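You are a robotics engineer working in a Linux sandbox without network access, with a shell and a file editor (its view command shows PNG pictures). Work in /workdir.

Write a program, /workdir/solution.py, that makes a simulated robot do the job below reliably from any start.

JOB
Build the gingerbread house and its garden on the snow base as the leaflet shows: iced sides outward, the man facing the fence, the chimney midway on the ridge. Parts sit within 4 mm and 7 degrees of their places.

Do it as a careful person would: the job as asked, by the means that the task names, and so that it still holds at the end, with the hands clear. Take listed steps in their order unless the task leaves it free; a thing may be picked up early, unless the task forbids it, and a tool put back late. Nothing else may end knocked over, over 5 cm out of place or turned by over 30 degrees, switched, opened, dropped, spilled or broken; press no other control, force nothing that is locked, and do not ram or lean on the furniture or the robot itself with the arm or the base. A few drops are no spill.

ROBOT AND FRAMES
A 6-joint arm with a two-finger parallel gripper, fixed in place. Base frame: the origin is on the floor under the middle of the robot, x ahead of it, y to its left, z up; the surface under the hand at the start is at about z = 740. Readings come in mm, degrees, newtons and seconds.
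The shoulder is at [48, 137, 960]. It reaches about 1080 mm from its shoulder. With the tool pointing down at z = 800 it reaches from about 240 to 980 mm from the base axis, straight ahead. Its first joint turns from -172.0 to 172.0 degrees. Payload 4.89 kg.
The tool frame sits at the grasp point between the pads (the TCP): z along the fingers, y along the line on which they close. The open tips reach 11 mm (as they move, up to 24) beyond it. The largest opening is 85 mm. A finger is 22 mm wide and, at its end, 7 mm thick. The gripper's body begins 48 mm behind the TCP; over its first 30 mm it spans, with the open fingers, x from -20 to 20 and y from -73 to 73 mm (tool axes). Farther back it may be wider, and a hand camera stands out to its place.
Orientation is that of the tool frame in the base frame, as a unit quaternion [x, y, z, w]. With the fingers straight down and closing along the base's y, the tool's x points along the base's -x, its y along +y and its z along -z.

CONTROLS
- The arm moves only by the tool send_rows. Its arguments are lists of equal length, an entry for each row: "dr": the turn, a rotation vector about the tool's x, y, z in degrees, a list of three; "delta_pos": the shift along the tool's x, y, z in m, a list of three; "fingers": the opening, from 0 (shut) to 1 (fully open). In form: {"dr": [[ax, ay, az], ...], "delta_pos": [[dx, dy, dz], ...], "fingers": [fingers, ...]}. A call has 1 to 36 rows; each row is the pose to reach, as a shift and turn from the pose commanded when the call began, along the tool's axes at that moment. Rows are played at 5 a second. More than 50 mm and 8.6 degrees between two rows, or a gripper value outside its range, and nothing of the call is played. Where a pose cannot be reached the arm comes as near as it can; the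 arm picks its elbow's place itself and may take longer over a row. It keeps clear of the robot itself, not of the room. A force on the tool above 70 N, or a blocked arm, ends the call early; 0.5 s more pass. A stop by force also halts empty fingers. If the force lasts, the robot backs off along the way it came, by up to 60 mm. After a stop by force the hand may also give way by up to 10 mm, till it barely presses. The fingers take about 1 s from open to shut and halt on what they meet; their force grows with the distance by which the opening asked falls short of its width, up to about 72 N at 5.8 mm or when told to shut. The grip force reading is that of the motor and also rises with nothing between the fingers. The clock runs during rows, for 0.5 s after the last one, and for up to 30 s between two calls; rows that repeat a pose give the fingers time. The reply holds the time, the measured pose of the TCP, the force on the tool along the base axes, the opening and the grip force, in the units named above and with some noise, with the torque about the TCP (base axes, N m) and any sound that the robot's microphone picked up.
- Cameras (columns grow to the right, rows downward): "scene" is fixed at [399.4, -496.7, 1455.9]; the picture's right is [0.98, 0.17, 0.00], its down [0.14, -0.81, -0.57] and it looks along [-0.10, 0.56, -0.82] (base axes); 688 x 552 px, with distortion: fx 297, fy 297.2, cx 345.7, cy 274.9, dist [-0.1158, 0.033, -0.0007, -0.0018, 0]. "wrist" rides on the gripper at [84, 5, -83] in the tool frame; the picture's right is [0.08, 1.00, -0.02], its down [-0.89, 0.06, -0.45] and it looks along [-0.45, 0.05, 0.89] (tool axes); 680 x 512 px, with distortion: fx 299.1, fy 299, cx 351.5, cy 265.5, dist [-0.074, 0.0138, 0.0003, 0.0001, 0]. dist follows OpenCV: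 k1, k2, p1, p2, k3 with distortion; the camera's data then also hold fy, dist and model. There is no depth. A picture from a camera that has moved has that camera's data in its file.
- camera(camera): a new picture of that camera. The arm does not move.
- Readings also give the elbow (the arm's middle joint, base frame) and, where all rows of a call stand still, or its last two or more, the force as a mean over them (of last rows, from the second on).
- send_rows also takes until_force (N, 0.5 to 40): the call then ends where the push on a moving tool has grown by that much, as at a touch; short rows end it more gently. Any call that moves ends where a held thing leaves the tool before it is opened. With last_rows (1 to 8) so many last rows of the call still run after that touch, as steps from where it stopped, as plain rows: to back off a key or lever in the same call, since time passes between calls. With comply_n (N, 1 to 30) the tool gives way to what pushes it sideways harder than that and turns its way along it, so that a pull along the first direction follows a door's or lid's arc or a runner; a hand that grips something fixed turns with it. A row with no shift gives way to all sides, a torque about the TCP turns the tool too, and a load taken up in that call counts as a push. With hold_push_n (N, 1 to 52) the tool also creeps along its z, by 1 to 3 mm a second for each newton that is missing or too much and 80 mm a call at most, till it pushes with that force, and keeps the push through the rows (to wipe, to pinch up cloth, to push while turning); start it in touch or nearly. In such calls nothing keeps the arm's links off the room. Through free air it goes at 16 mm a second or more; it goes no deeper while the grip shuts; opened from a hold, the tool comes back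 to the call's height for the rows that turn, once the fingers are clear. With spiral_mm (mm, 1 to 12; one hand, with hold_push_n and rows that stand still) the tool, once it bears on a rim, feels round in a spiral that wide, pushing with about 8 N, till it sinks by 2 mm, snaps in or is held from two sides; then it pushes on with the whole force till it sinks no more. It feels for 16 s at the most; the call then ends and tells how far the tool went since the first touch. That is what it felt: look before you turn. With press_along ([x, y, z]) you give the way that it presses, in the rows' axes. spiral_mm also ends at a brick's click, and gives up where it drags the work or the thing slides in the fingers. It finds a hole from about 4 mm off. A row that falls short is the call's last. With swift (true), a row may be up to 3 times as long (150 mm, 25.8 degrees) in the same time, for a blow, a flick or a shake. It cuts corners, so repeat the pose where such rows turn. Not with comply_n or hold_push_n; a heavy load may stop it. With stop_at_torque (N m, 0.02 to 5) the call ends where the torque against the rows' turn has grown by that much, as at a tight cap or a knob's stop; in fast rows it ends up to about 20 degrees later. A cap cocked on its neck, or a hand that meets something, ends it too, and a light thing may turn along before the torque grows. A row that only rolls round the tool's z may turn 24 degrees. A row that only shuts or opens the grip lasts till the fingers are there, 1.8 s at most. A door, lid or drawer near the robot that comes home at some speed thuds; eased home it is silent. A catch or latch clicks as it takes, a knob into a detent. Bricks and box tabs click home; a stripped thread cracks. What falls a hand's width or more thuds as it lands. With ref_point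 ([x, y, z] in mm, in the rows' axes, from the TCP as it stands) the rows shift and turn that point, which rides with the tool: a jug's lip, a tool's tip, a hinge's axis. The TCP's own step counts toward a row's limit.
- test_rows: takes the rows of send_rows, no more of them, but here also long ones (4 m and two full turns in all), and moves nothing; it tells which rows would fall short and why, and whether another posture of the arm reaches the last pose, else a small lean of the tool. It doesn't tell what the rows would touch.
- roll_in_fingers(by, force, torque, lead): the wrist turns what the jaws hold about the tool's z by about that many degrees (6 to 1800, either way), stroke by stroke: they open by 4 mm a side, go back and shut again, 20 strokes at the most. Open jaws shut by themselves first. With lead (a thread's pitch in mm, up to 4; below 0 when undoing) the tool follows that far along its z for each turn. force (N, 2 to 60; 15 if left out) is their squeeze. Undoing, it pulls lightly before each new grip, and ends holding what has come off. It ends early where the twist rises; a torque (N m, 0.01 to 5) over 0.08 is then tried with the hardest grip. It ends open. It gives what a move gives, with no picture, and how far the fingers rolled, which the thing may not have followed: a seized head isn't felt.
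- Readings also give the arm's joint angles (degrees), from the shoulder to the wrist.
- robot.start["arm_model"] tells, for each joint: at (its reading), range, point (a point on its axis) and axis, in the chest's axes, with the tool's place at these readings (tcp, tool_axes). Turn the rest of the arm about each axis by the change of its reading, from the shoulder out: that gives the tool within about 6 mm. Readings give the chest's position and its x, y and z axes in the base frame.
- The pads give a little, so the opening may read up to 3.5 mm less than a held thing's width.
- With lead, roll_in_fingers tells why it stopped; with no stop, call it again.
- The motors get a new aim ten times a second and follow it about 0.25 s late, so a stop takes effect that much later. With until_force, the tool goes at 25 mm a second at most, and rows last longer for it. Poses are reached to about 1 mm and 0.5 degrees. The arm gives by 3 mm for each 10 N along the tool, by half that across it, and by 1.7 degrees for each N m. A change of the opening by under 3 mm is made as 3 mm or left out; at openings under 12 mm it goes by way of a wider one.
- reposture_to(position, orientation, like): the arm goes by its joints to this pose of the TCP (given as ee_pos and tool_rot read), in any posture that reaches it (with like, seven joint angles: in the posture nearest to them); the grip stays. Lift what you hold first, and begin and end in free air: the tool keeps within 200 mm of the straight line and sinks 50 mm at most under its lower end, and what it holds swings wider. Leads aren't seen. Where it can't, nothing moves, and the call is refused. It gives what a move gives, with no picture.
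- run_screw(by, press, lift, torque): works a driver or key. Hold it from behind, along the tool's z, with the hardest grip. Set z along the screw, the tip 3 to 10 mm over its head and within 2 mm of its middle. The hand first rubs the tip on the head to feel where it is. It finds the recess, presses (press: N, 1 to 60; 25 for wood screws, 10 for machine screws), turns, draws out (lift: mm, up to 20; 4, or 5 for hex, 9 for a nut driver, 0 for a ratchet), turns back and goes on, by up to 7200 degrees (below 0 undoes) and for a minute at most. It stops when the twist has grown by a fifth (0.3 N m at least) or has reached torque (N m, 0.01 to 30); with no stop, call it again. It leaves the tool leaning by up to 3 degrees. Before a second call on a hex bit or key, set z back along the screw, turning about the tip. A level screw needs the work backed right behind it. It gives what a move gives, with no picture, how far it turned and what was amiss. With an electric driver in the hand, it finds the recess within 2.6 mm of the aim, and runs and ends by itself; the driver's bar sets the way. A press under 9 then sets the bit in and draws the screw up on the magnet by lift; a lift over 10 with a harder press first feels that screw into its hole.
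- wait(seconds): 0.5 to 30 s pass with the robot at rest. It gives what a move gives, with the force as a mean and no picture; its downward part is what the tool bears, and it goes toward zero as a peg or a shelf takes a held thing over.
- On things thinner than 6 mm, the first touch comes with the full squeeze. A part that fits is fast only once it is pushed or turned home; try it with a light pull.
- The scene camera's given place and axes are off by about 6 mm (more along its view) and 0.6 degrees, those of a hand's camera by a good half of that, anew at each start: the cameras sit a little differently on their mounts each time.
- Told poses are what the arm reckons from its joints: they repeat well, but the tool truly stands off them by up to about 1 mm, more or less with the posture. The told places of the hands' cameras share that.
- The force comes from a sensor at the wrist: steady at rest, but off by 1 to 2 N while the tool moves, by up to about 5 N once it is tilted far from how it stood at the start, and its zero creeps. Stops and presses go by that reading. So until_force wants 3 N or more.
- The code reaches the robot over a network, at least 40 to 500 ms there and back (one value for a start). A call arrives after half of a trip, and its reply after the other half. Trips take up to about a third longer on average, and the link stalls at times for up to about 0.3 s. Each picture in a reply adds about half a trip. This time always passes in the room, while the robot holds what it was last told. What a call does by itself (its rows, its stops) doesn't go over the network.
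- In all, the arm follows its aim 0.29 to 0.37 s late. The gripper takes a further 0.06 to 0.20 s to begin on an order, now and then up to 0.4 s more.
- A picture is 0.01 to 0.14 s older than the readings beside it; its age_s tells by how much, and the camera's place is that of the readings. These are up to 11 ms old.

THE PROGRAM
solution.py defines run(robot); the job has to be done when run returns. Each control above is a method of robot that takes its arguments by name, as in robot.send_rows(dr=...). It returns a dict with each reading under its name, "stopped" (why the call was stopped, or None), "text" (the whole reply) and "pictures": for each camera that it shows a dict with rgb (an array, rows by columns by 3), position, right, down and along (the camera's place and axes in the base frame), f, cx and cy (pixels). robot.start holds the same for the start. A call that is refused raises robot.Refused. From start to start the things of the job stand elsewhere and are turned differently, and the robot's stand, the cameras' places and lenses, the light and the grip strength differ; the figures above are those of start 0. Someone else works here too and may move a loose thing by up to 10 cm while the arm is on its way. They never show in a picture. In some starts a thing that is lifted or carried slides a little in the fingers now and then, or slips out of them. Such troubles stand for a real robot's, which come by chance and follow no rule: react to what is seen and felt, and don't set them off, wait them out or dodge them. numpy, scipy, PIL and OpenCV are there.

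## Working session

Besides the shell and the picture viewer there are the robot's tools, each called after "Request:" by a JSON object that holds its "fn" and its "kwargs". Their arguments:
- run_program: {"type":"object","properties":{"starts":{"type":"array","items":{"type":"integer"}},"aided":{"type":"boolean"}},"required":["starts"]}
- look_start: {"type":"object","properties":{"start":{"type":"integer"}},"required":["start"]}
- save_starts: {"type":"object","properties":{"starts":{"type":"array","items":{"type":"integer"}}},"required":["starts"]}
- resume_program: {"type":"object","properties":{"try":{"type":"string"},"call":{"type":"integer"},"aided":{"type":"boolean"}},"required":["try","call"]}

Start 0 reads:
t: 0.0
ee_pos: [532.2, 176.5, 1008.6]
tool_rot: [-0.001, 1.0, 0.0, 0.0]
wrist_force: [0.0, 0.0, 0.0]
ft_torque: [0.0, 0.0, 0.0]
grip_width: 85.1
finger_force: 0.0
joint angles: [5.1, 2.3, 0.0, 107.6, 110.0, 90.0, 5.0]
elbow: [77.0, 9.0, 1384.9]
chest position: [-0.0, 0.1, 960.0]
chest axes: [[1.0, 0.0001, 0.0], [-0.0001, 1.0, 0.0], [0.0, 0.0, 1.0]]
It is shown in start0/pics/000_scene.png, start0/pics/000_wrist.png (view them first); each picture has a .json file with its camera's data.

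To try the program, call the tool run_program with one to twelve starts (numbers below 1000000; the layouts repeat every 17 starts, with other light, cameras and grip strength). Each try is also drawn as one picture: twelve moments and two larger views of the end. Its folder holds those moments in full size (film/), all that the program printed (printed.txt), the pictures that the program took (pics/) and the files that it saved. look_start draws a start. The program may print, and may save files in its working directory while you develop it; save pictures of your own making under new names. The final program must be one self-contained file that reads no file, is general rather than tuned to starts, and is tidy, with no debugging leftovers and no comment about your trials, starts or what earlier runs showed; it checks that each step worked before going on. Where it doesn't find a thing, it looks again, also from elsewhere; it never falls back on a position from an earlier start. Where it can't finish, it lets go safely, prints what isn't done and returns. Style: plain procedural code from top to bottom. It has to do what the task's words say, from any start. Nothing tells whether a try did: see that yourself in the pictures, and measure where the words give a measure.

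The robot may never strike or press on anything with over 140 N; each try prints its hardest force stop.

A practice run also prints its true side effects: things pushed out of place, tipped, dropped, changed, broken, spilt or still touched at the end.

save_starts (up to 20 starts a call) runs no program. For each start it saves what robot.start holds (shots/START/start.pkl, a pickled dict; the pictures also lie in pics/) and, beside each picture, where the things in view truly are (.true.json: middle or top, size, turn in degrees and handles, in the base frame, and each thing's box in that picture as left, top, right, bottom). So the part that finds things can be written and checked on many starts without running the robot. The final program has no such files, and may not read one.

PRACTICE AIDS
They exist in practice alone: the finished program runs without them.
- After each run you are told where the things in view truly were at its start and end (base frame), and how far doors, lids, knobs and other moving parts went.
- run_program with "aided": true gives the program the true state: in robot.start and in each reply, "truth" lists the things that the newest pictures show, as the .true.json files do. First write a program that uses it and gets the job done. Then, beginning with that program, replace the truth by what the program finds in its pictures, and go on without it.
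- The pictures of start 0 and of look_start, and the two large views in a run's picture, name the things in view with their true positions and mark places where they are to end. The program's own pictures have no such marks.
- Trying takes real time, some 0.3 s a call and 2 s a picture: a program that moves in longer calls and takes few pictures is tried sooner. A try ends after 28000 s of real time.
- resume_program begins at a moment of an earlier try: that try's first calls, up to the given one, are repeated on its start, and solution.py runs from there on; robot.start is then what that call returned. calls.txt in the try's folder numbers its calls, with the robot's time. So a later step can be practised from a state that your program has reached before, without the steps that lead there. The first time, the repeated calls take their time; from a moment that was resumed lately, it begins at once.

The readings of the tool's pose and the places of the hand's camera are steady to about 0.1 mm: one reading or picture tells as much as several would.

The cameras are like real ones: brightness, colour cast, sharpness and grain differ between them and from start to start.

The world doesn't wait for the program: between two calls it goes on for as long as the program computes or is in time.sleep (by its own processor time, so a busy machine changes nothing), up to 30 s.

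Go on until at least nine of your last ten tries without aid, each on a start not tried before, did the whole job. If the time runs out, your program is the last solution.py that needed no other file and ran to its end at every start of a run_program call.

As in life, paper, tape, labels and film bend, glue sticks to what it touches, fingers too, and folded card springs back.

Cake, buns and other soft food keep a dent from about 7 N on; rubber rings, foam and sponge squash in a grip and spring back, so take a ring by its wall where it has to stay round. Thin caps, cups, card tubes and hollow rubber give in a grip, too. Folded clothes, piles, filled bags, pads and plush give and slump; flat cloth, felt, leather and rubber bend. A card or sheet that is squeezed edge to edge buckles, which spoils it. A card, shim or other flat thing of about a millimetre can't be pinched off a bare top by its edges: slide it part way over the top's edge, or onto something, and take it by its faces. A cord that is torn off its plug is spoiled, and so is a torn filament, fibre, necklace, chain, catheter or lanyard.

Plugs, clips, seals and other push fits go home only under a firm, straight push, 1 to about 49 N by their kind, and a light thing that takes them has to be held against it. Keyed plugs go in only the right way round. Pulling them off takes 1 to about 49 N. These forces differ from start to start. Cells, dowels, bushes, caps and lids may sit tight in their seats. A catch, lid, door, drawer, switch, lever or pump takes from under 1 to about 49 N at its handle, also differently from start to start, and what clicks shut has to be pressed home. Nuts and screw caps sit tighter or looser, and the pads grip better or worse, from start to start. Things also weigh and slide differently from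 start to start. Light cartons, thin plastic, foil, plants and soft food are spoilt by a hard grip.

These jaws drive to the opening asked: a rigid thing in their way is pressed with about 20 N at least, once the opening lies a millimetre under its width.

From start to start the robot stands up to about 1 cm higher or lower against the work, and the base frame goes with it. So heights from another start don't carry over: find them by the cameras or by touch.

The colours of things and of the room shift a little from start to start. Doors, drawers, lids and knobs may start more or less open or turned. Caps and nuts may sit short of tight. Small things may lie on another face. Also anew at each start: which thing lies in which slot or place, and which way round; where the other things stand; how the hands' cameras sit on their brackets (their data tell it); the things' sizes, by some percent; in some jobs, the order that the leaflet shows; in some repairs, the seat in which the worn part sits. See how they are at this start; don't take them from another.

```bash
cd /workdir && ls -laR . | head -50 && cat start0/pics/*.json; nproc; free -g; python3 -c "import cv2, scipy, numpy; print(cv2.__version__, scipy.__version__, numpy.__version__)"; pip list 2>/dev/null
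```

```text
.:
total 16
drwxr-xr-x  4 agent agent 4096 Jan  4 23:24 .
drwxr-xr-x 22 root  root  4096 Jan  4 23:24 ..
drwxr-xr-x  2 agent agent 4096 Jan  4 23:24 pics
drwxr-xr-x  3 agent agent 4096 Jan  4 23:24 start0

./pics:
total 8
drwxr-xr-x 2 agent agent 4096 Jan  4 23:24 .
drwxr-xr-x 4 agent agent 4096 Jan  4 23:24 ..

./start0:
total 12
drwxr-xr-x 3 agent agent 4096 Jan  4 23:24 .
drwxr-xr-x 4 agent agent 4096 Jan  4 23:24 ..
drwxr-xr-x 2 agent agent 4096 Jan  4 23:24 pics

./start0/pics:
total 1024
drwxr-xr-x 2 agent agent   4096 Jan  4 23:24 .
drwxr-xr-x 3 agent agent   4096 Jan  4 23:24 ..
-rw-r--r-- 1 agent agent    273 Jan  1  1970 000_scene.json
-rw-r--r-- 1 agent agent 614184 Jan  1  1970 000_scene.png
-rw-r--r-- 1 agent agent    273 Jan  1  1970 000_wrist.json
-rw-r--r-- 1 agent agent 414768 Jan  1  1970 000_wrist.png
{"position": [399.4, -496.7, 1455.9], "right": [0.9849, 0.173, 0.0], "down": [0.1419, -0.8078, -0.5722], "along": [-0.099, 0.5636, -0.8201], "f": 297.0, "cx": 345.7, "cy": 274.9, "fy": 297.2, "dist": [-0.1158, 0.033, -0.0007, -0.0018, 0], "model": "radial", "age_s": 0.091}{"position": [448.1, 181.7, 1091.3], "right": [-0.0808, 0.9966, 0.0155], "down": [0.8902, 0.0651, 0.4508], "along": [0.4483, 0.0502, -0.8924], "f": 299.1, "cx": 351.5, "cy": 265.5, "fy": 299.0, "dist": [-0.074, 0.0138, 0.0003, 0.0001, 0], "model": "radial", "age_s": 0.052}2
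               total        used        free      shared  buff/cache   available
Mem:               3           0           3           0           0           3
Swap:              0           0           0
4.12.0 1.16.1 2.3.5
```

View /workdir/start0/pics/000_scene.png

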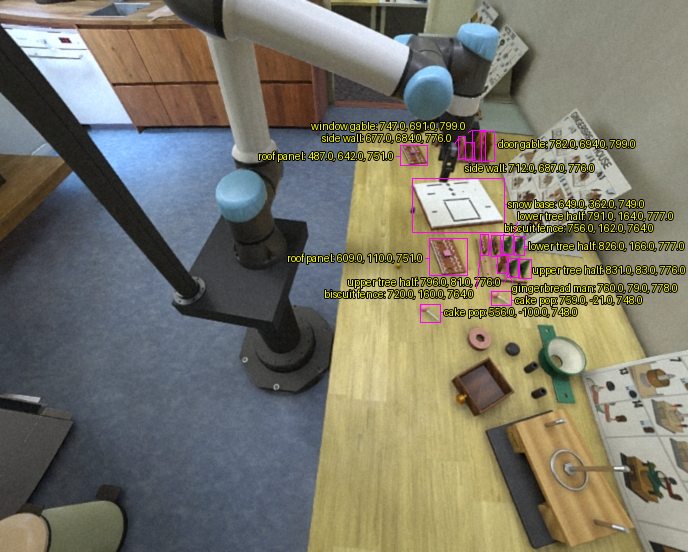

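View /workdir/start0/pics/000_wrist.png

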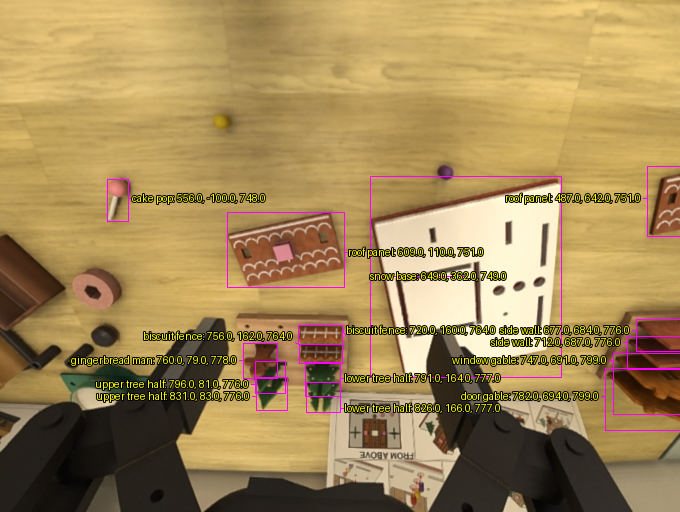

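Request:
{"fn": "save_starts", "kwargs": {"starts": [0,1,2,3,4,5,6,7,8,9,10,11,12,13,14,15,16]}}

```text
shots/0: start.pkl, pics/000_scene.true.json, pics/000_wrist.true.json
shots/1: start.pkl, pics/000_scene.true.json, pics/000_wrist.true.json
shots/2: start.pkl, pics/000_scene.true.json, pics/000_wrist.true.json
shots/3: start.pkl, pics/000_scene.true.json, pics/000_wrist.true.json
shots/4: start.pkl, pics/000_scene.true.json, pics/000_wrist.true.json
shots/5: start.pkl, pics/000_scene.true.json, pics/000_wrist.true.json
shots/6: start.pkl, pics/000_scene.true.json, pics/000_wrist.true.json
shots/7: start.pkl, pics/000_scene.true.json, pics/000_wrist.true.json
shots/8: start.pkl, pics/000_scene.true.json, pics/000_wrist.true.json
shots/9: start.pkl, pics/000_scene.true.json, pics/000_wrist.true.json
shots/10: start.pkl, pics/000_scene.true.json, pics/000_wrist.true.json
shots/11: start.pkl, pics/000_scene.true.json, pics/000_wrist.true.json
shots/12: start.pkl, pics/000_scene.true.json, pics/000_wrist.true.json
shots/13: start.pkl, pics/000_scene.true.json, pics/000_wrist.true.json
shots/14: start.pkl, pics/000_scene.true.json, pics/000_wrist.true.json
shots/15: start.pkl, pics/000_scene.true.json, pics/000_wrist.true.json
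shots/16: start.pkl, pics/000_scene.true.json, pics/000_wrist.true.json
```

Request:
{"fn": "look_start", "kwargs": {"start": 1}}

```text
t: 0.0
ee_pos: [439.2, -14.5, 1001.8]
tool_rot: [0.0, 1.0, 0.0, 0.002]
wrist_force: [0.0, 0.0, 0.0]
ft_torque: [0.0, 0.0, 0.0]
grip_width: 85.3
finger_force: 0.1
joint angles: [-22.9, -16.0, 0.0, 124.6, 108.8, 90.0, -22.9]
elbow: [-45.0, 51.8, 1368.8]
chest position: [-0.1, -0.1, 959.7]
chest axes: [[1.0, 0.0, 0.0], [0.0, 1.0, 0.0], [0.0, 0.0, 1.0]]
pictures: runs/002_start1/pics/000_scene.png, runs/002_start1/pics/000_wrist.png
```

```bash
cd /workdir && ls -R shots/0; cat shots/0/pics/000_scene.true.json; echo; python3 -c "
import pickle
d=pickle.load(open('shots/0/start.pkl','rb'))
for k,v in d.items():
    if k=='pictures':
        for c,p in v.items():
            print(c,{a:(b.shape if hasattr(b,'shape') and a=='rgb' else b) for a,b in p.items()})
    else: print(k,repr(v))
"
```

```text
shots/0:
pics
start.pkl

shots/0/pics:
000_scene.json
000_scene.png
000_scene.true.json
000_wrist.json
000_wrist.png
000_wrist.true.json
{"time_s": 0.0, "things": [{"name": "snow base", "centre": [649.0, 362.0, 749.0], "size": [266.0, 229.0, 17.0], "yaw": -162.0, "tilt": 0, "foot_top_z": [740.0, 757.0], "box": [412, 178, 504, 232]}, {"name": "window gable", "centre": [747.0, 691.0, 799.0], "size": [102.0, 6.0, 109.0], "yaw": 96.0, "tilt": 0, "foot_top_z": [744.0, 853.0], "box": [472, 130, 485, 161]}, {"name": "door gable", "centre": [782.0, 694.0, 799.0], "size": [102.0, 6.0, 109.0], "yaw": 96.0, "tilt": 0, "foot_top_z": [744.0, 853.0], "box": [481, 131, 494, 161]}, {"name": "side wall", "centre": [712.0, 687.0, 776.0], "size": [87.0, 6.0, 65.0], "yaw": 96.0, "tilt": 0, "foot_top_z": [744.0, 809.0], "box": [465, 142, 474, 159]}, {"name": "roof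 panel", "centre": [487.0, 642.0, 751.0], "size": [133.0, 77.0, 20.0], "yaw": -72.0, "tilt": 0, "foot_top_z": [740.0, 761.0], "box": [400, 145, 427, 165]}, {"name": "lower tree half", "centre": [826.0, 166.0, 777.0], "size": [54.0, 6.0, 67.0], "yaw": 93.0, "tilt": 0, "foot_top_z": [744.0, 811.0], "box": [514, 236, 524, 255]}, {"name": "upper tree half", "centre": [831.0, 83.0, 776.0], "size": [54.0, 6.0, 65.0], "yaw": -87.0, "tilt": 0, "foot_top_z": [744.0, 809.0], "box": [518, 259, 531, 278]}, {"name": "biscuit fence", "centre": [756.0, 162.0, 764.0], "size": [59.0, 6.0, 41.0], "yaw": 93.0, "tilt": 0, "foot_top_z": [744.0, 785.0], "box": [491, 235, 500, 256]}, {"name": "cake pop", "centre": [759.0, -21.0, 748.0], "size": [20.0, 20.0, 61.0], "yaw": -115.0, "tilt": 81, "foot_top_z": [733.0, 762.0], "box": [491, 291, 511, 305]}, {"name": "side wall", "centre": [677.0, 684.0, 776.0], "size": [87.0, 6.0, 65.0], "yaw": 96.0, "tilt": 0, "foot_top_z": [744.0, 809.0], "box": [458, 136, 465, 158]}, {"name": "roof panel", "centre": [609.0, 110.0, 751.0], "size": [133.0, 77.0, 20.0], "yaw": -73.0, "tilt": 0, "foot_top_z": [740.0, 761.0], "box": [429, 238, 467, 275]}, {"name": "lower tree half", "centre": [791.0, 164.0, 777.0], "size": [54.0, 6.0, 67.0], "yaw": 93.0, "tilt": 0, "foot_top_z": [744.0, 811.0], "box": [503, 235, 513, 254]}, {"name": "upper tree half", "centre": [796.0, 81.0, 776.0], "size": [54.0, 6.0, 65.0], "yaw": -87.0, "tilt": 0, "foot_top_z": [744.0, 809.0], "box": [507, 258, 519, 277]}, {"name": "biscuit fence", "centre": [720.0, 160.0, 764.0], "size": [59.0, 6.0, 41.0], "yaw": 93.0, "tilt": 0, "foot_top_z": [744.0, 785.0], "box": [480, 234, 488, 255]}, {"name": "cake pop", "centre": [556.0, -100.0, 748.0], "size": [20.0, 20.0, 61.0], "yaw": -122.0, "tilt": 81, "foot_top_z":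 [733.0, 762.0], "box": [420, 304, 440, 322]}, {"name": "gingerbread man", "centre": [760.0, 79.0, 778.0], "size": [45.0, 6.0, 68.0], "yaw": 93.0, "tilt": 0, "foot_top_z": [744.0, 813.0], "box": [497, 255, 508, 273]}]}
stopped None
text 't: 0.0\nee_pos: [532.2, 176.5, 1008.6]\ntool_rot: [-0.001, 1.0, 0.0, 0.0]\nwrist_force: [0.0, 0.0, 0.0]\nft_torque: [0.0, 0.0, 0.0]\ngrip_width: 85.1\nfinger_force: 0.0\njoint angles: [5.1, 2.3, 0.0, 107.6, 110.0, 90.0, 5.0]\nelbow: [77.0, 9.0, 1384.9]\nchest position: [-0.0, 0.1, 960.0]\nchest axes: [[1.0, 0.0001, 0.0], [-0.0001, 1.0, 0.0], [0.0, 0.0, 1.0]]'
t 0.0
ee_pos [532.2, 176.5, 1008.6]
tool_rot [-0.001, 1.0, 0.0, 0.0]
wrist_force [0.0, 0.0, 0.0]
ft_torque [0.0, 0.0, 0.0]
grip_width 85.1
finger_force 0.0
joint angles [5.1, 2.3, 0.0, 107.6, 110.0, 90.0, 5.0]
elbow [77.0, 9.0, 1384.9]
chest position [-0.0, 0.1, 960.0]
chest axes [[1.0, 0.0001, 0.0], [-0.0001, 1.0, 0.0], [0.0, 0.0, 1.0]]
scene {'position': array([ 399.4, -496.7, 1455.9]), 'right': array([0.9849, 0.173 , 0.    ]), 'down': array([ 0.1419, -0.8078, -0.5722]), 'along': array([-0.099 ,  0.5636, -0.8201]), 'f': 297.0, 'cx': 345.7, 'cy': 274.9, 'fy': 297.2, 'dist': array([-0.1158,  0.033 , -0.0007, -0.0018,  0.    ]), 'model': 'radial', 'age_s': 0.091, 'rgb': (552, 688, 3)}
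wrist {'position': array([ 448.1,  181.7, 1091.3]), 'right': array([-0.0808,  0.9966,  0.0155]), 'down': array([0.8902, 0.0651, 0.4508]), 'along': array([ 0.4483,  0.0502, -0.8924]), 'f': 299.1, 'cx': 351.5, 'cy': 265.5, 'fy': 299.0, 'dist': array([-0.074 ,  0.0138,  0.0003,  0.0001,  0.    ]), 'model': 'radial', 'age_s': 0.052, 'rgb': (512, 680, 3)}
arm_model {'at': [5.08, 2.34, 0.0, 107.62, 109.99, 90.0, 5.0], 'range': [[-170.0, 170.0], [-95.0, 112.0], [0.0, 0.0], [2.0, 164.0], [-66.0, 273.0], [-170.0, 170.0], [-175.0, 175.0]], 'point': [[60.0, 0.0, 0.0], [47.8, 137.5, 0.0], [47.8, 137.5, 0.0], [76.7, 8.5, 424.6], [443.7, 41.1, 290.8], [432.4, 167.6, 290.8], [532.1, 176.5, 190.8]], 'axis': [[0.0, 0.0, 1.0], [-0.0885, 0.9961, 0.0], [0.0, 0.0, 0.0], [-0.0885, 0.9961, 0.0], [0.0885, -0.9961, 0.0], [-0.9961, -0.0885, -0.0004], [0.0004, 0.0, -1.0]], 'slides': [False, False, False, False, False, False, False], 'tcp': [532.1, 176.5, 48.8], 'tool_axes': [[-1.0, -0.0013, -0.0004], [-0.0013, 1.0, 0.0], [0.0004, 0.0, -1.0]]}
```

View /workdir/runs/002_start1/pics/000_scene.png

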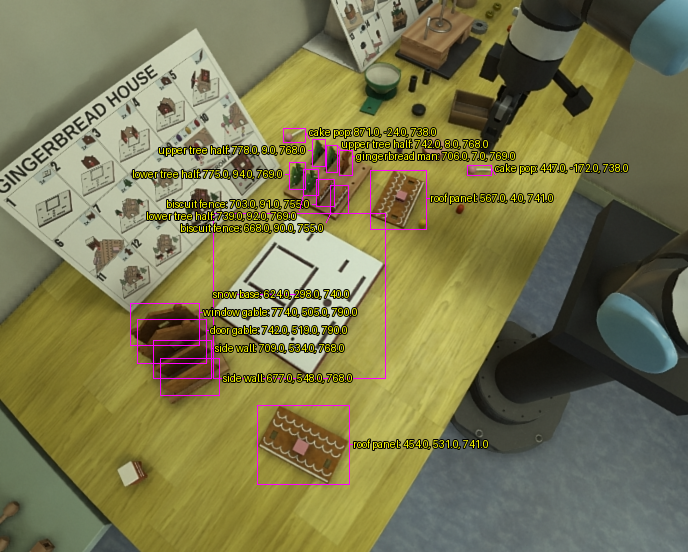

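View /workdir/runs/002_start1/pics/000_wrist.png

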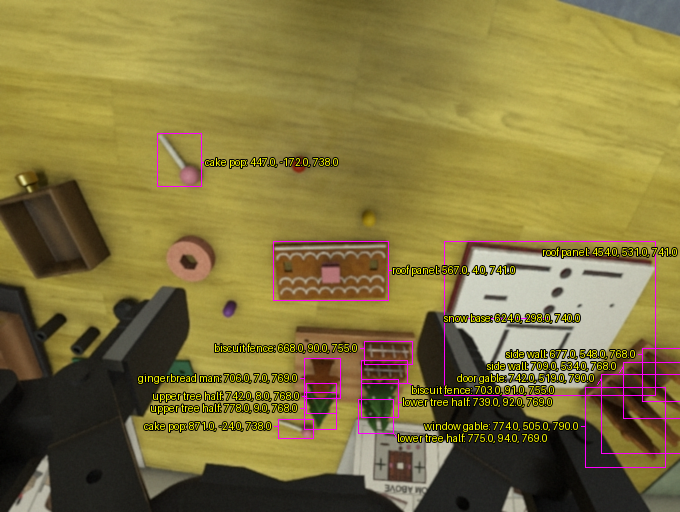

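```bash
cd /workdir && mkdir -p tmp && python3 -c "
import pickle,cv2,numpy as np,json
for cam in ['scene','wrist']:
    ims=[]
    for s in range(17):
        d=pickle.load(open(f'shots/{s}/start.pkl','rb'))
        im=d['pictures'][cam]['rgb'][:,:,::-1].copy()
        print(s,cam,im.shape,d['pictures'][cam]['position'],d['pictures'][cam]['f'],d['ee_pos'],d['tool_rot'])
        im=cv2.resize(im,(680,530))
        cv2.putText(im,str(s),(10,30),0,1,(0,0,255),2)
        ims.append(im)
    ims.append(ims[0]*0)
    for k in range(3):
        a=ims[k*6:k*6+6]
        cv2.imwrite(f'tmp/{cam}_{k}.png',np.vstack([np.hstack(a[:3]),np.hstack(a[3:])]))
for s in range(17):
    names=set()
    print('---',s)
    for cam in ['scene','wrist']:
        t=json.load(open(f'shots/{s}/pics/000_{cam}.true.json'))
        for th in t['things']:
            key=(th['name'],tuple(th['centre']))
            if key in names: continue
            names.add(key)
            if s<4: print(th['name'],th['centre'],th['size'],th['yaw'],th['tilt'],th['foot_top_z'])
    print(len(names), set(n for n,_ in names))
"
```

```text
0 scene (552, 688, 3) [ 399.4 -496.7 1455.9] 297.0 [532.2, 176.5, 1008.6] [-0.001, 1.0, 0.0, 0.0]
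1 scene (552, 688, 3) [ 401.3  498.  1445.8] 386.4 [439.2, -14.5, 1001.8] [0.0, 1.0, 0.0, 0.002]
2 scene (552, 688, 3) [ 400.4 -645.  1300.2] 337.1 [642.4, -27.5, 1039.5] [0.0, 1.0, 0.0, 0.001]
3 scene (552, 688, 3) [  50.6 -645.5 1457.3] 339.9 [337.4, 269.0, 1067.2] [0.0, 1.0, 0.0, 0.0]
4 scene (552, 688, 3) [ 402.5  646.5 1294.9] 328.3 [435.7, -136.0, 1049.7] [0.0, 1.0, 0.0, 0.0]
5 scene (552, 688, 3) [ 401.5  647.8 1298.8] 284.5 [612.6, 135.8, 1027.6] [0.0, 1.0, 0.0, -0.001]
6 scene (552, 688, 3) [ 400.3 -645.4 1293.2] 380.7 [262.1, 369.4, 1018.8] [0.0, 1.0, 0.0, 0.001]
7 scene (552, 688, 3) [  53.6  499.1 1296.1] 392.4 [546.9, 314.3, 983.0] [0.0, 1.0, 0.0, 0.0]
8 scene (552, 688, 3) [ 401.7 -648.2 1457.1] 370.9 [493.8, -145.5, 1000.6] [0.001, 1.0, -0.001, 0.0]
9 scene (552, 688, 3) [ 400.4  498.2 1447.2] 318.5 [390.6, 255.3, 1009.8] [0.0, 1.0, 0.0, 0.0]
10 scene (552, 688, 3) [ 399.9 -495.5 1452.8] 326.3 [404.5, 229.2, 1076.8] [0.002, 1.0, 0.0, 0.002]
11 scene (552, 688, 3) [ 403.4  647.8 1454.4] 320.6 [472.1, -142.9, 1028.7] [0.0, 1.0, 0.0, 0.0]
12 scene (552, 688, 3) [ 400.5 -645.5 1448.4] 399.4 [344.9, 273.6, 990.7] [-0.001, 1.0, 0.0, -0.001]
13 scene (552, 688, 3) [ 404.  -646.  1297.7] 285.5 [581.9, 240.7, 1039.5] [0.001, 1.0, 0.0, 0.0]
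14 scene (552, 688, 3) [  53.3  497.8 1449. ] 419.6 [570.4, -36.2, 1059.5] [0.0, 1.0, 0.0, 0.0]
15 scene (552, 688, 3) [ 401.9  498.2 1462.4] 339.0 [616.1, 87.0, 1066.8] [0.0, 1.0, 0.0, 0.0]
16 scene (552, 688, 3) [ 402.9 -497.9 1462. ] 304.6 [408.5, 210.3, 1090.1] [0.0, 1.0, 0.0, 0.001]
0 wrist (512, 680, 3) [ 448.1  181.7 1091.3] 299.1 [532.2, 176.5, 1008.6] [-0.001, 1.0, 0.0, 0.0]
1 wrist (512, 680, 3) [ 358.3  -12.6 1085.9] 332.7 [439.2, -14.5, 1001.8] [0.0, 1.0, 0.0, 0.002]
2 wrist (512, 680, 3) [ 559.3  -32.3 1121.1] 305.9 [642.4, -27.5, 1039.5] [0.0, 1.0, 0.0, 0.001]
3 wrist (512, 680, 3) [ 257.7  267.  1152.5] 310.4 [337.4, 269.0, 1067.2] [0.0, 1.0, 0.0, 0.0]
4 wrist (512, 680, 3) [ 354.1 -140.7 1134.9] 328.9 [435.7, -136.0, 1049.7] [0.0, 1.0, 0.0, 0.0]
5 wrist (512, 680, 3) [ 535.8  131.5 1110.7] 348.6 [612.6, 135.8, 1027.6] [0.0, 1.0, 0.0, -0.001]
6 wrist (512, 680, 3) [ 183.7  365.7 1103.1] 331.6 [262.1, 369.4, 1018.8] [0.0, 1.0, 0.0, 0.001]
7 wrist (512, 680, 3) [ 466.   309.9 1062.8] 303.1 [546.9, 314.3, 983.0] [0.0, 1.0, 0.0, 0.0]
8 wrist (512, 680, 3) [ 412.5 -140.6 1085.6] 317.5 [493.8, -145.5, 1000.6] [0.001, 1.0, -0.001, 0.0]
9 wrist (512, 680, 3) [ 307.5  253.1 1090.7] 310.8 [390.6, 255.3, 1009.8] [0.0, 1.0, 0.0, 0.0]
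10 wrist (512, 680, 3) [ 321.7  225.6 1158. ] 320.4 [404.5, 229.2, 1076.8] [0.002, 1.0, 0.0, 0.002]
11 wrist (512, 680, 3) [ 392.  -145.5 1111.4] 325.8 [472.1, -142.9, 1028.7] [0.0, 1.0, 0.0, 0.0]
12 wrist (512, 680, 3) [ 268.7  279.4 1071.5] 332.1 [344.9, 273.6, 990.7] [-0.001, 1.0, 0.0, -0.001]
13 wrist (512, 680, 3) [ 499.9  241.  1123.8] 279.2 [581.9, 240.7, 1039.5] [0.001, 1.0, 0.0, 0.0]
14 wrist (512, 680, 3) [ 491.5  -29.9 1140.3] 321.8 [570.4, -36.2, 1059.5] [0.0, 1.0, 0.0, 0.0]
15 wrist (512, 680, 3) [ 540.5   90.9 1149.1] 286.3 [616.1, 87.0, 1066.8] [0.0, 1.0, 0.0, 0.0]
16 wrist (512, 680, 3) [ 330.   206.3 1172.6] 362.6 [408.5, 210.3, 1090.1] [0.0, 1.0, 0.0, 0.001]
--- 0
snow base [649.0, 362.0, 749.0] [266.0, 229.0, 17.0] -162.0 0 [740.0, 757.0]
window gable [747.0, 691.0, 799.0] [102.0, 6.0, 109.0] 96.0 0 [744.0, 853.0]
door gable [782.0, 694.0, 799.0] [102.0, 6.0, 109.0] 96.0 0 [744.0, 853.0]
side wall [712.0, 687.0, 776.0] [87.0, 6.0, 65.0] 96.0 0 [744.0, 809.0]
roof panel [487.0, 642.0, 751.0] [133.0, 77.0, 20.0] -72.0 0 [740.0, 761.0]
lower tree half [826.0, 166.0, 777.0] [54.0, 6.0, 67.0] 93.0 0 [744.0, 811.0]
upper tree half [831.0, 83.0, 776.0] [54.0, 6.0, 65.0] -87.0 0 [744.0, 809.0]
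biscuit fence [756.0, 162.0, 764.0] [59.0, 6.0, 41.0] 93.0 0 [744.0, 785.0]
cake pop [759.0, -21.0, 748.0] [20.0, 20.0, 61.0] -115.0 81 [733.0, 762.0]
side wall [677.0, 684.0, 776.0] [87.0, 6.0, 65.0] 96.0 0 [744.0, 809.0]
roof panel [609.0, 110.0, 751.0] [133.0, 77.0, 20.0] -73.0 0 [740.0, 761.0]
lower tree half [791.0, 164.0, 777.0] [54.0, 6.0, 67.0] 93.0 0 [744.0, 811.0]
upper tree half [796.0, 81.0, 776.0] [54.0, 6.0, 65.0] -87.0 0 [744.0, 809.0]
biscuit fence [720.0, 160.0, 764.0] [59.0, 6.0, 41.0] 93.0 0 [744.0, 785.0]
cake pop [556.0, -100.0, 748.0] [20.0, 20.0, 61.0] -122.0 81 [733.0, 762.0]
gingerbread man [760.0, 79.0, 778.0] [45.0, 6.0, 68.0] 93.0 0 [744.0, 813.0]
16 {'roof panel', 'biscuit fence', 'upper tree half', 'cake pop', 'lower tree half', 'door gable', 'gingerbread man', 'window gable', 'side wall', 'snow base'}
--- 1
snow base [624.0, 298.0, 740.0] [270.0, 232.0, 17.0] -89.0 0 [731.0, 748.0]
window gable [774.0, 505.0, 790.0] [103.0, 7.0, 111.0] 66.0 0 [735.0, 846.0]
door gable [742.0, 519.0, 790.0] [103.0, 7.0, 111.0] 66.0 0 [735.0, 846.0]
side wall [709.0, 534.0, 768.0] [88.0, 7.0, 66.0] 66.0 0 [735.0, 800.0]
roof panel [454.0, 531.0, 741.0] [135.0, 78.0, 21.0] -173.0 0 [731.0, 752.0]
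lower tree half [775.0, 94.0, 769.0] [54.0, 6.0, 67.0] -89.0 0 [735.0, 802.0]
upper tree half [778.0, 9.0, 768.0] [54.0, 6.0, 66.0] -88.0 0 [735.0, 800.0]
biscuit fence [703.0, 91.0, 755.0] [60.0, 7.0, 41.0] 92.0 0 [735.0, 776.0]
cake pop [447.0, -172.0, 738.0] [21.0, 21.0, 62.0] 131.0 81 [724.0, 753.0]
side wall [677.0, 548.0, 768.0] [88.0, 7.0, 66.0] 66.0 0 [735.0, 800.0]
roof panel [567.0, 4.0, 741.0] [135.0, 78.0, 21.0] -82.0 0 [731.0, 752.0]
lower tree half [739.0, 92.0, 769.0] [54.0, 6.0, 67.0] 91.0 0 [735.0, 802.0]
upper tree half [742.0, 8.0, 768.0] [54.0, 6.0, 66.0] -88.0 0 [735.0, 800.0]
biscuit fence [668.0, 90.0, 755.0] [60.0, 7.0, 41.0] 92.0 0 [735.0, 776.0]
cake pop [871.0, -24.0, 738.0] [21.0, 21.0, 62.0] 167.0 81 [724.0, 753.0]
gingerbread man [706.0, 7.0, 769.0] [46.0, 7.0, 69.0] 92.0 0 [735.0, 804.0]
16 {'roof panel', 'upper tree half', 'cake pop', 'biscuit fence', 'lower tree half', 'door gable', 'gingerbread man', 'window gable', 'side wall', 'snow base'}
--- 2
snow base [586.0, 346.0, 750.0] [302.0, 260.0, 19.0] -70.0 0 [740.0, 759.0]
window gable [704.0, 642.0, 807.0] [115.0, 7.0, 124.0] -82.0 0 [745.0, 869.0]
door gable [743.0, 648.0, 807.0] [115.0, 7.0, 124.0] -82.0 0 [745.0, 869.0]
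side wall [664.0, 637.0, 781.0] [99.0, 7.0, 73.0] 98.0 0 [745.0, 818.0]
roof panel [529.0, 635.0, 752.0] [151.0, 87.0, 23.0] -84.0 0 [740.0, 763.0]
lower tree half [767.0, 148.0, 782.0] [61.0, 6.0, 76.0] 94.0 0 [745.0, 820.0]
upper tree half [774.0, 54.0, 781.0] [61.0, 6.0, 73.0] -86.0 0 [745.0, 818.0]
biscuit fence [687.0, 142.0, 768.0] [67.0, 7.0, 46.0] 94.0 0 [745.0, 791.0]
cake pop [568.0, 31.0, 748.0] [23.0, 23.0, 69.0] 156.0 81 [732.0, 765.0]
side wall [625.0, 631.0, 781.0] [99.0, 7.0, 73.0] 98.0 0 [745.0, 818.0]
roof panel [424.0, 62.0, 752.0] [151.0, 87.0, 23.0] -34.0 0 [740.0, 763.0]
lower tree half [727.0, 145.0, 782.0] [61.0, 6.0, 76.0] 94.0 0 [745.0, 820.0]
upper tree half [734.0, 51.0, 781.0] [61.0, 6.0, 73.0] -86.0 0 [745.0, 818.0]
biscuit fence [647.0, 139.0, 768.0] [67.0, 7.0, 46.0] 94.0 0 [745.0, 791.0]
cake pop [545.0, -60.0, 748.0] [23.0, 23.0, 69.0] 22.0 81 [732.0, 765.0]
gingerbread man [694.0, 47.0, 783.0] [51.0, 7.0, 78.0] 94.0 0 [745.0, 822.0]
16 {'roof panel', 'upper tree half', 'cake pop', 'biscuit fence', 'lower tree half', 'door gable', 'gingerbread man', 'window gable', 'side wall', 'snow base'}
--- 3
snow base [635.0, 328.0, 749.0] [275.0, 236.0, 17.0] -52.0 0 [740.0, 758.0]
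window gable [587.0, 611.0, 801.0] [105.0, 7.0, 113.0] 142.0 0 [744.0, 857.0]
door gable [565.0, 582.0, 801.0] [105.0, 7.0, 113.0] 142.0 0 [744.0, 857.0]
side wall [543.0, 554.0, 778.0] [90.0, 7.0, 67.0] 142.0 0 [744.0, 811.0]
roof panel [383.0, 448.0, 751.0] [137.0, 79.0, 21.0] -75.0 0 [740.0, 761.0]
lower tree half [874.0, 244.0, 779.0] [55.0, 6.0, 69.0] 130.0 0 [744.0, 813.0]
upper tree half [927.0, 176.0, 778.0] [55.0, 6.0, 67.0] -52.0 0 [744.0, 811.0]
biscuit fence [817.0, 199.0, 765.0] [61.0, 7.0, 42.0] 128.0 0 [744.0, 786.0]
cake pop [707.0, -60.0, 748.0] [21.0, 21.0, 63.0] 79.0 81 [733.0, 763.0]
side wall [520.0, 525.0, 778.0] [90.0, 7.0, 67.0] 142.0 0 [744.0, 811.0]
roof panel [735.0, 104.0, 751.0] [137.0, 79.0, 21.0] -42.0 0 [740.0, 761.0]
lower tree half [846.0, 222.0, 779.0] [55.0, 6.0, 69.0] 128.0 0 [744.0, 813.0]
upper tree half [899.0, 154.0, 778.0] [55.0, 6.0, 67.0] -52.0 0 [744.0, 811.0]
biscuit fence [789.0, 177.0, 765.0] [61.0, 7.0, 42.0] 128.0 0 [744.0, 786.0]
cake pop [833.0, 14.0, 748.0] [21.0, 21.0, 63.0] -32.0 81 [733.0, 763.0]
gingerbread man [870.0, 132.0, 779.0] [47.0, 7.0, 71.0] 128.0 0 [744.0, 815.0]
16 {'roof panel', 'biscuit fence', 'upper tree half', 'cake pop', 'lower tree half', 'door gable', 'gingerbread man', 'window gable', 'side wall', 'snow base'}
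--- 4
16 {'roof panel', 'biscuit fence', 'cake pop', 'upper tree half', 'lower tree half', 'door gable', 'gingerbread man', 'window gable', 'side wall', 'snow base'}
--- 5
16 {'side wall', 'roof panel', 'upper tree half', 'cake pop', 'biscuit fence', 'lower tree half', 'door gable', 'window gable', 'gingerbread man', 'snow base'}
--- 6
16 {'side wall', 'roof panel', 'biscuit fence', 'cake pop', 'upper tree half', 'lower tree half', 'door gable', 'window gable', 'gingerbread man', 'snow base'}
--- 7
16 {'roof panel', 'upper tree half', 'cake pop', 'biscuit fence', 'lower tree half', 'door gable', 'gingerbread man', 'window gable', 'side wall', 'snow base'}
--- 8
16 {'roof panel', 'biscuit fence', 'upper tree half', 'cake pop', 'lower tree half', 'door gable', 'gingerbread man', 'window gable', 'side wall', 'snow base'}
--- 9
16 {'roof panel', 'upper tree half', 'cake pop', 'biscuit fence', 'lower tree half', 'door gable', 'gingerbread man', 'window gable', 'side wall', 'snow base'}
--- 10
16 {'side wall', 'roof panel', 'biscuit fence', 'cake pop', 'upper tree half', 'lower tree half', 'door gable', 'window gable', 'gingerbread man', 'snow base'}
--- 11
16 {'side wall', 'roof panel', 'upper tree half', 'cake pop', 'biscuit fence', 'lower tree half', 'door gable', 'window gable', 'gingerbread man', 'snow base'}
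--- 12
16 {'roof panel', 'biscuit fence', 'cake pop', 'upper tree half', 'lower tree half', 'door gable', 'gingerbread man', 'window gable', 'side wall', 'snow base'}
--- 13
16 {'roof panel', 'upper tree half', 'cake pop', 'biscuit fence', 'lower tree half', 'door gable', 'gingerbread man', 'window gable', 'side wall', 'snow base'}
--- 14
16 {'roof panel', 'biscuit fence', 'cake pop', 'upper tree half', 'lower tree half', 'door gable', 'gingerbread man', 'window gable', 'side wall', 'snow base'}
--- 15
16 {'roof panel', 'upper tree half', 'cake pop', 'biscuit fence', 'lower tree half', 'door gable', 'gingerbread man', 'window gable', 'side wall', 'snow base'}
--- 16
16 {'roof panel', 'upper tree half', 'cake pop', 'biscuit fence', 'lower tree half', 'door gable', 'gingerbread man', 'window gable', 'side wall', 'snow base'}
```

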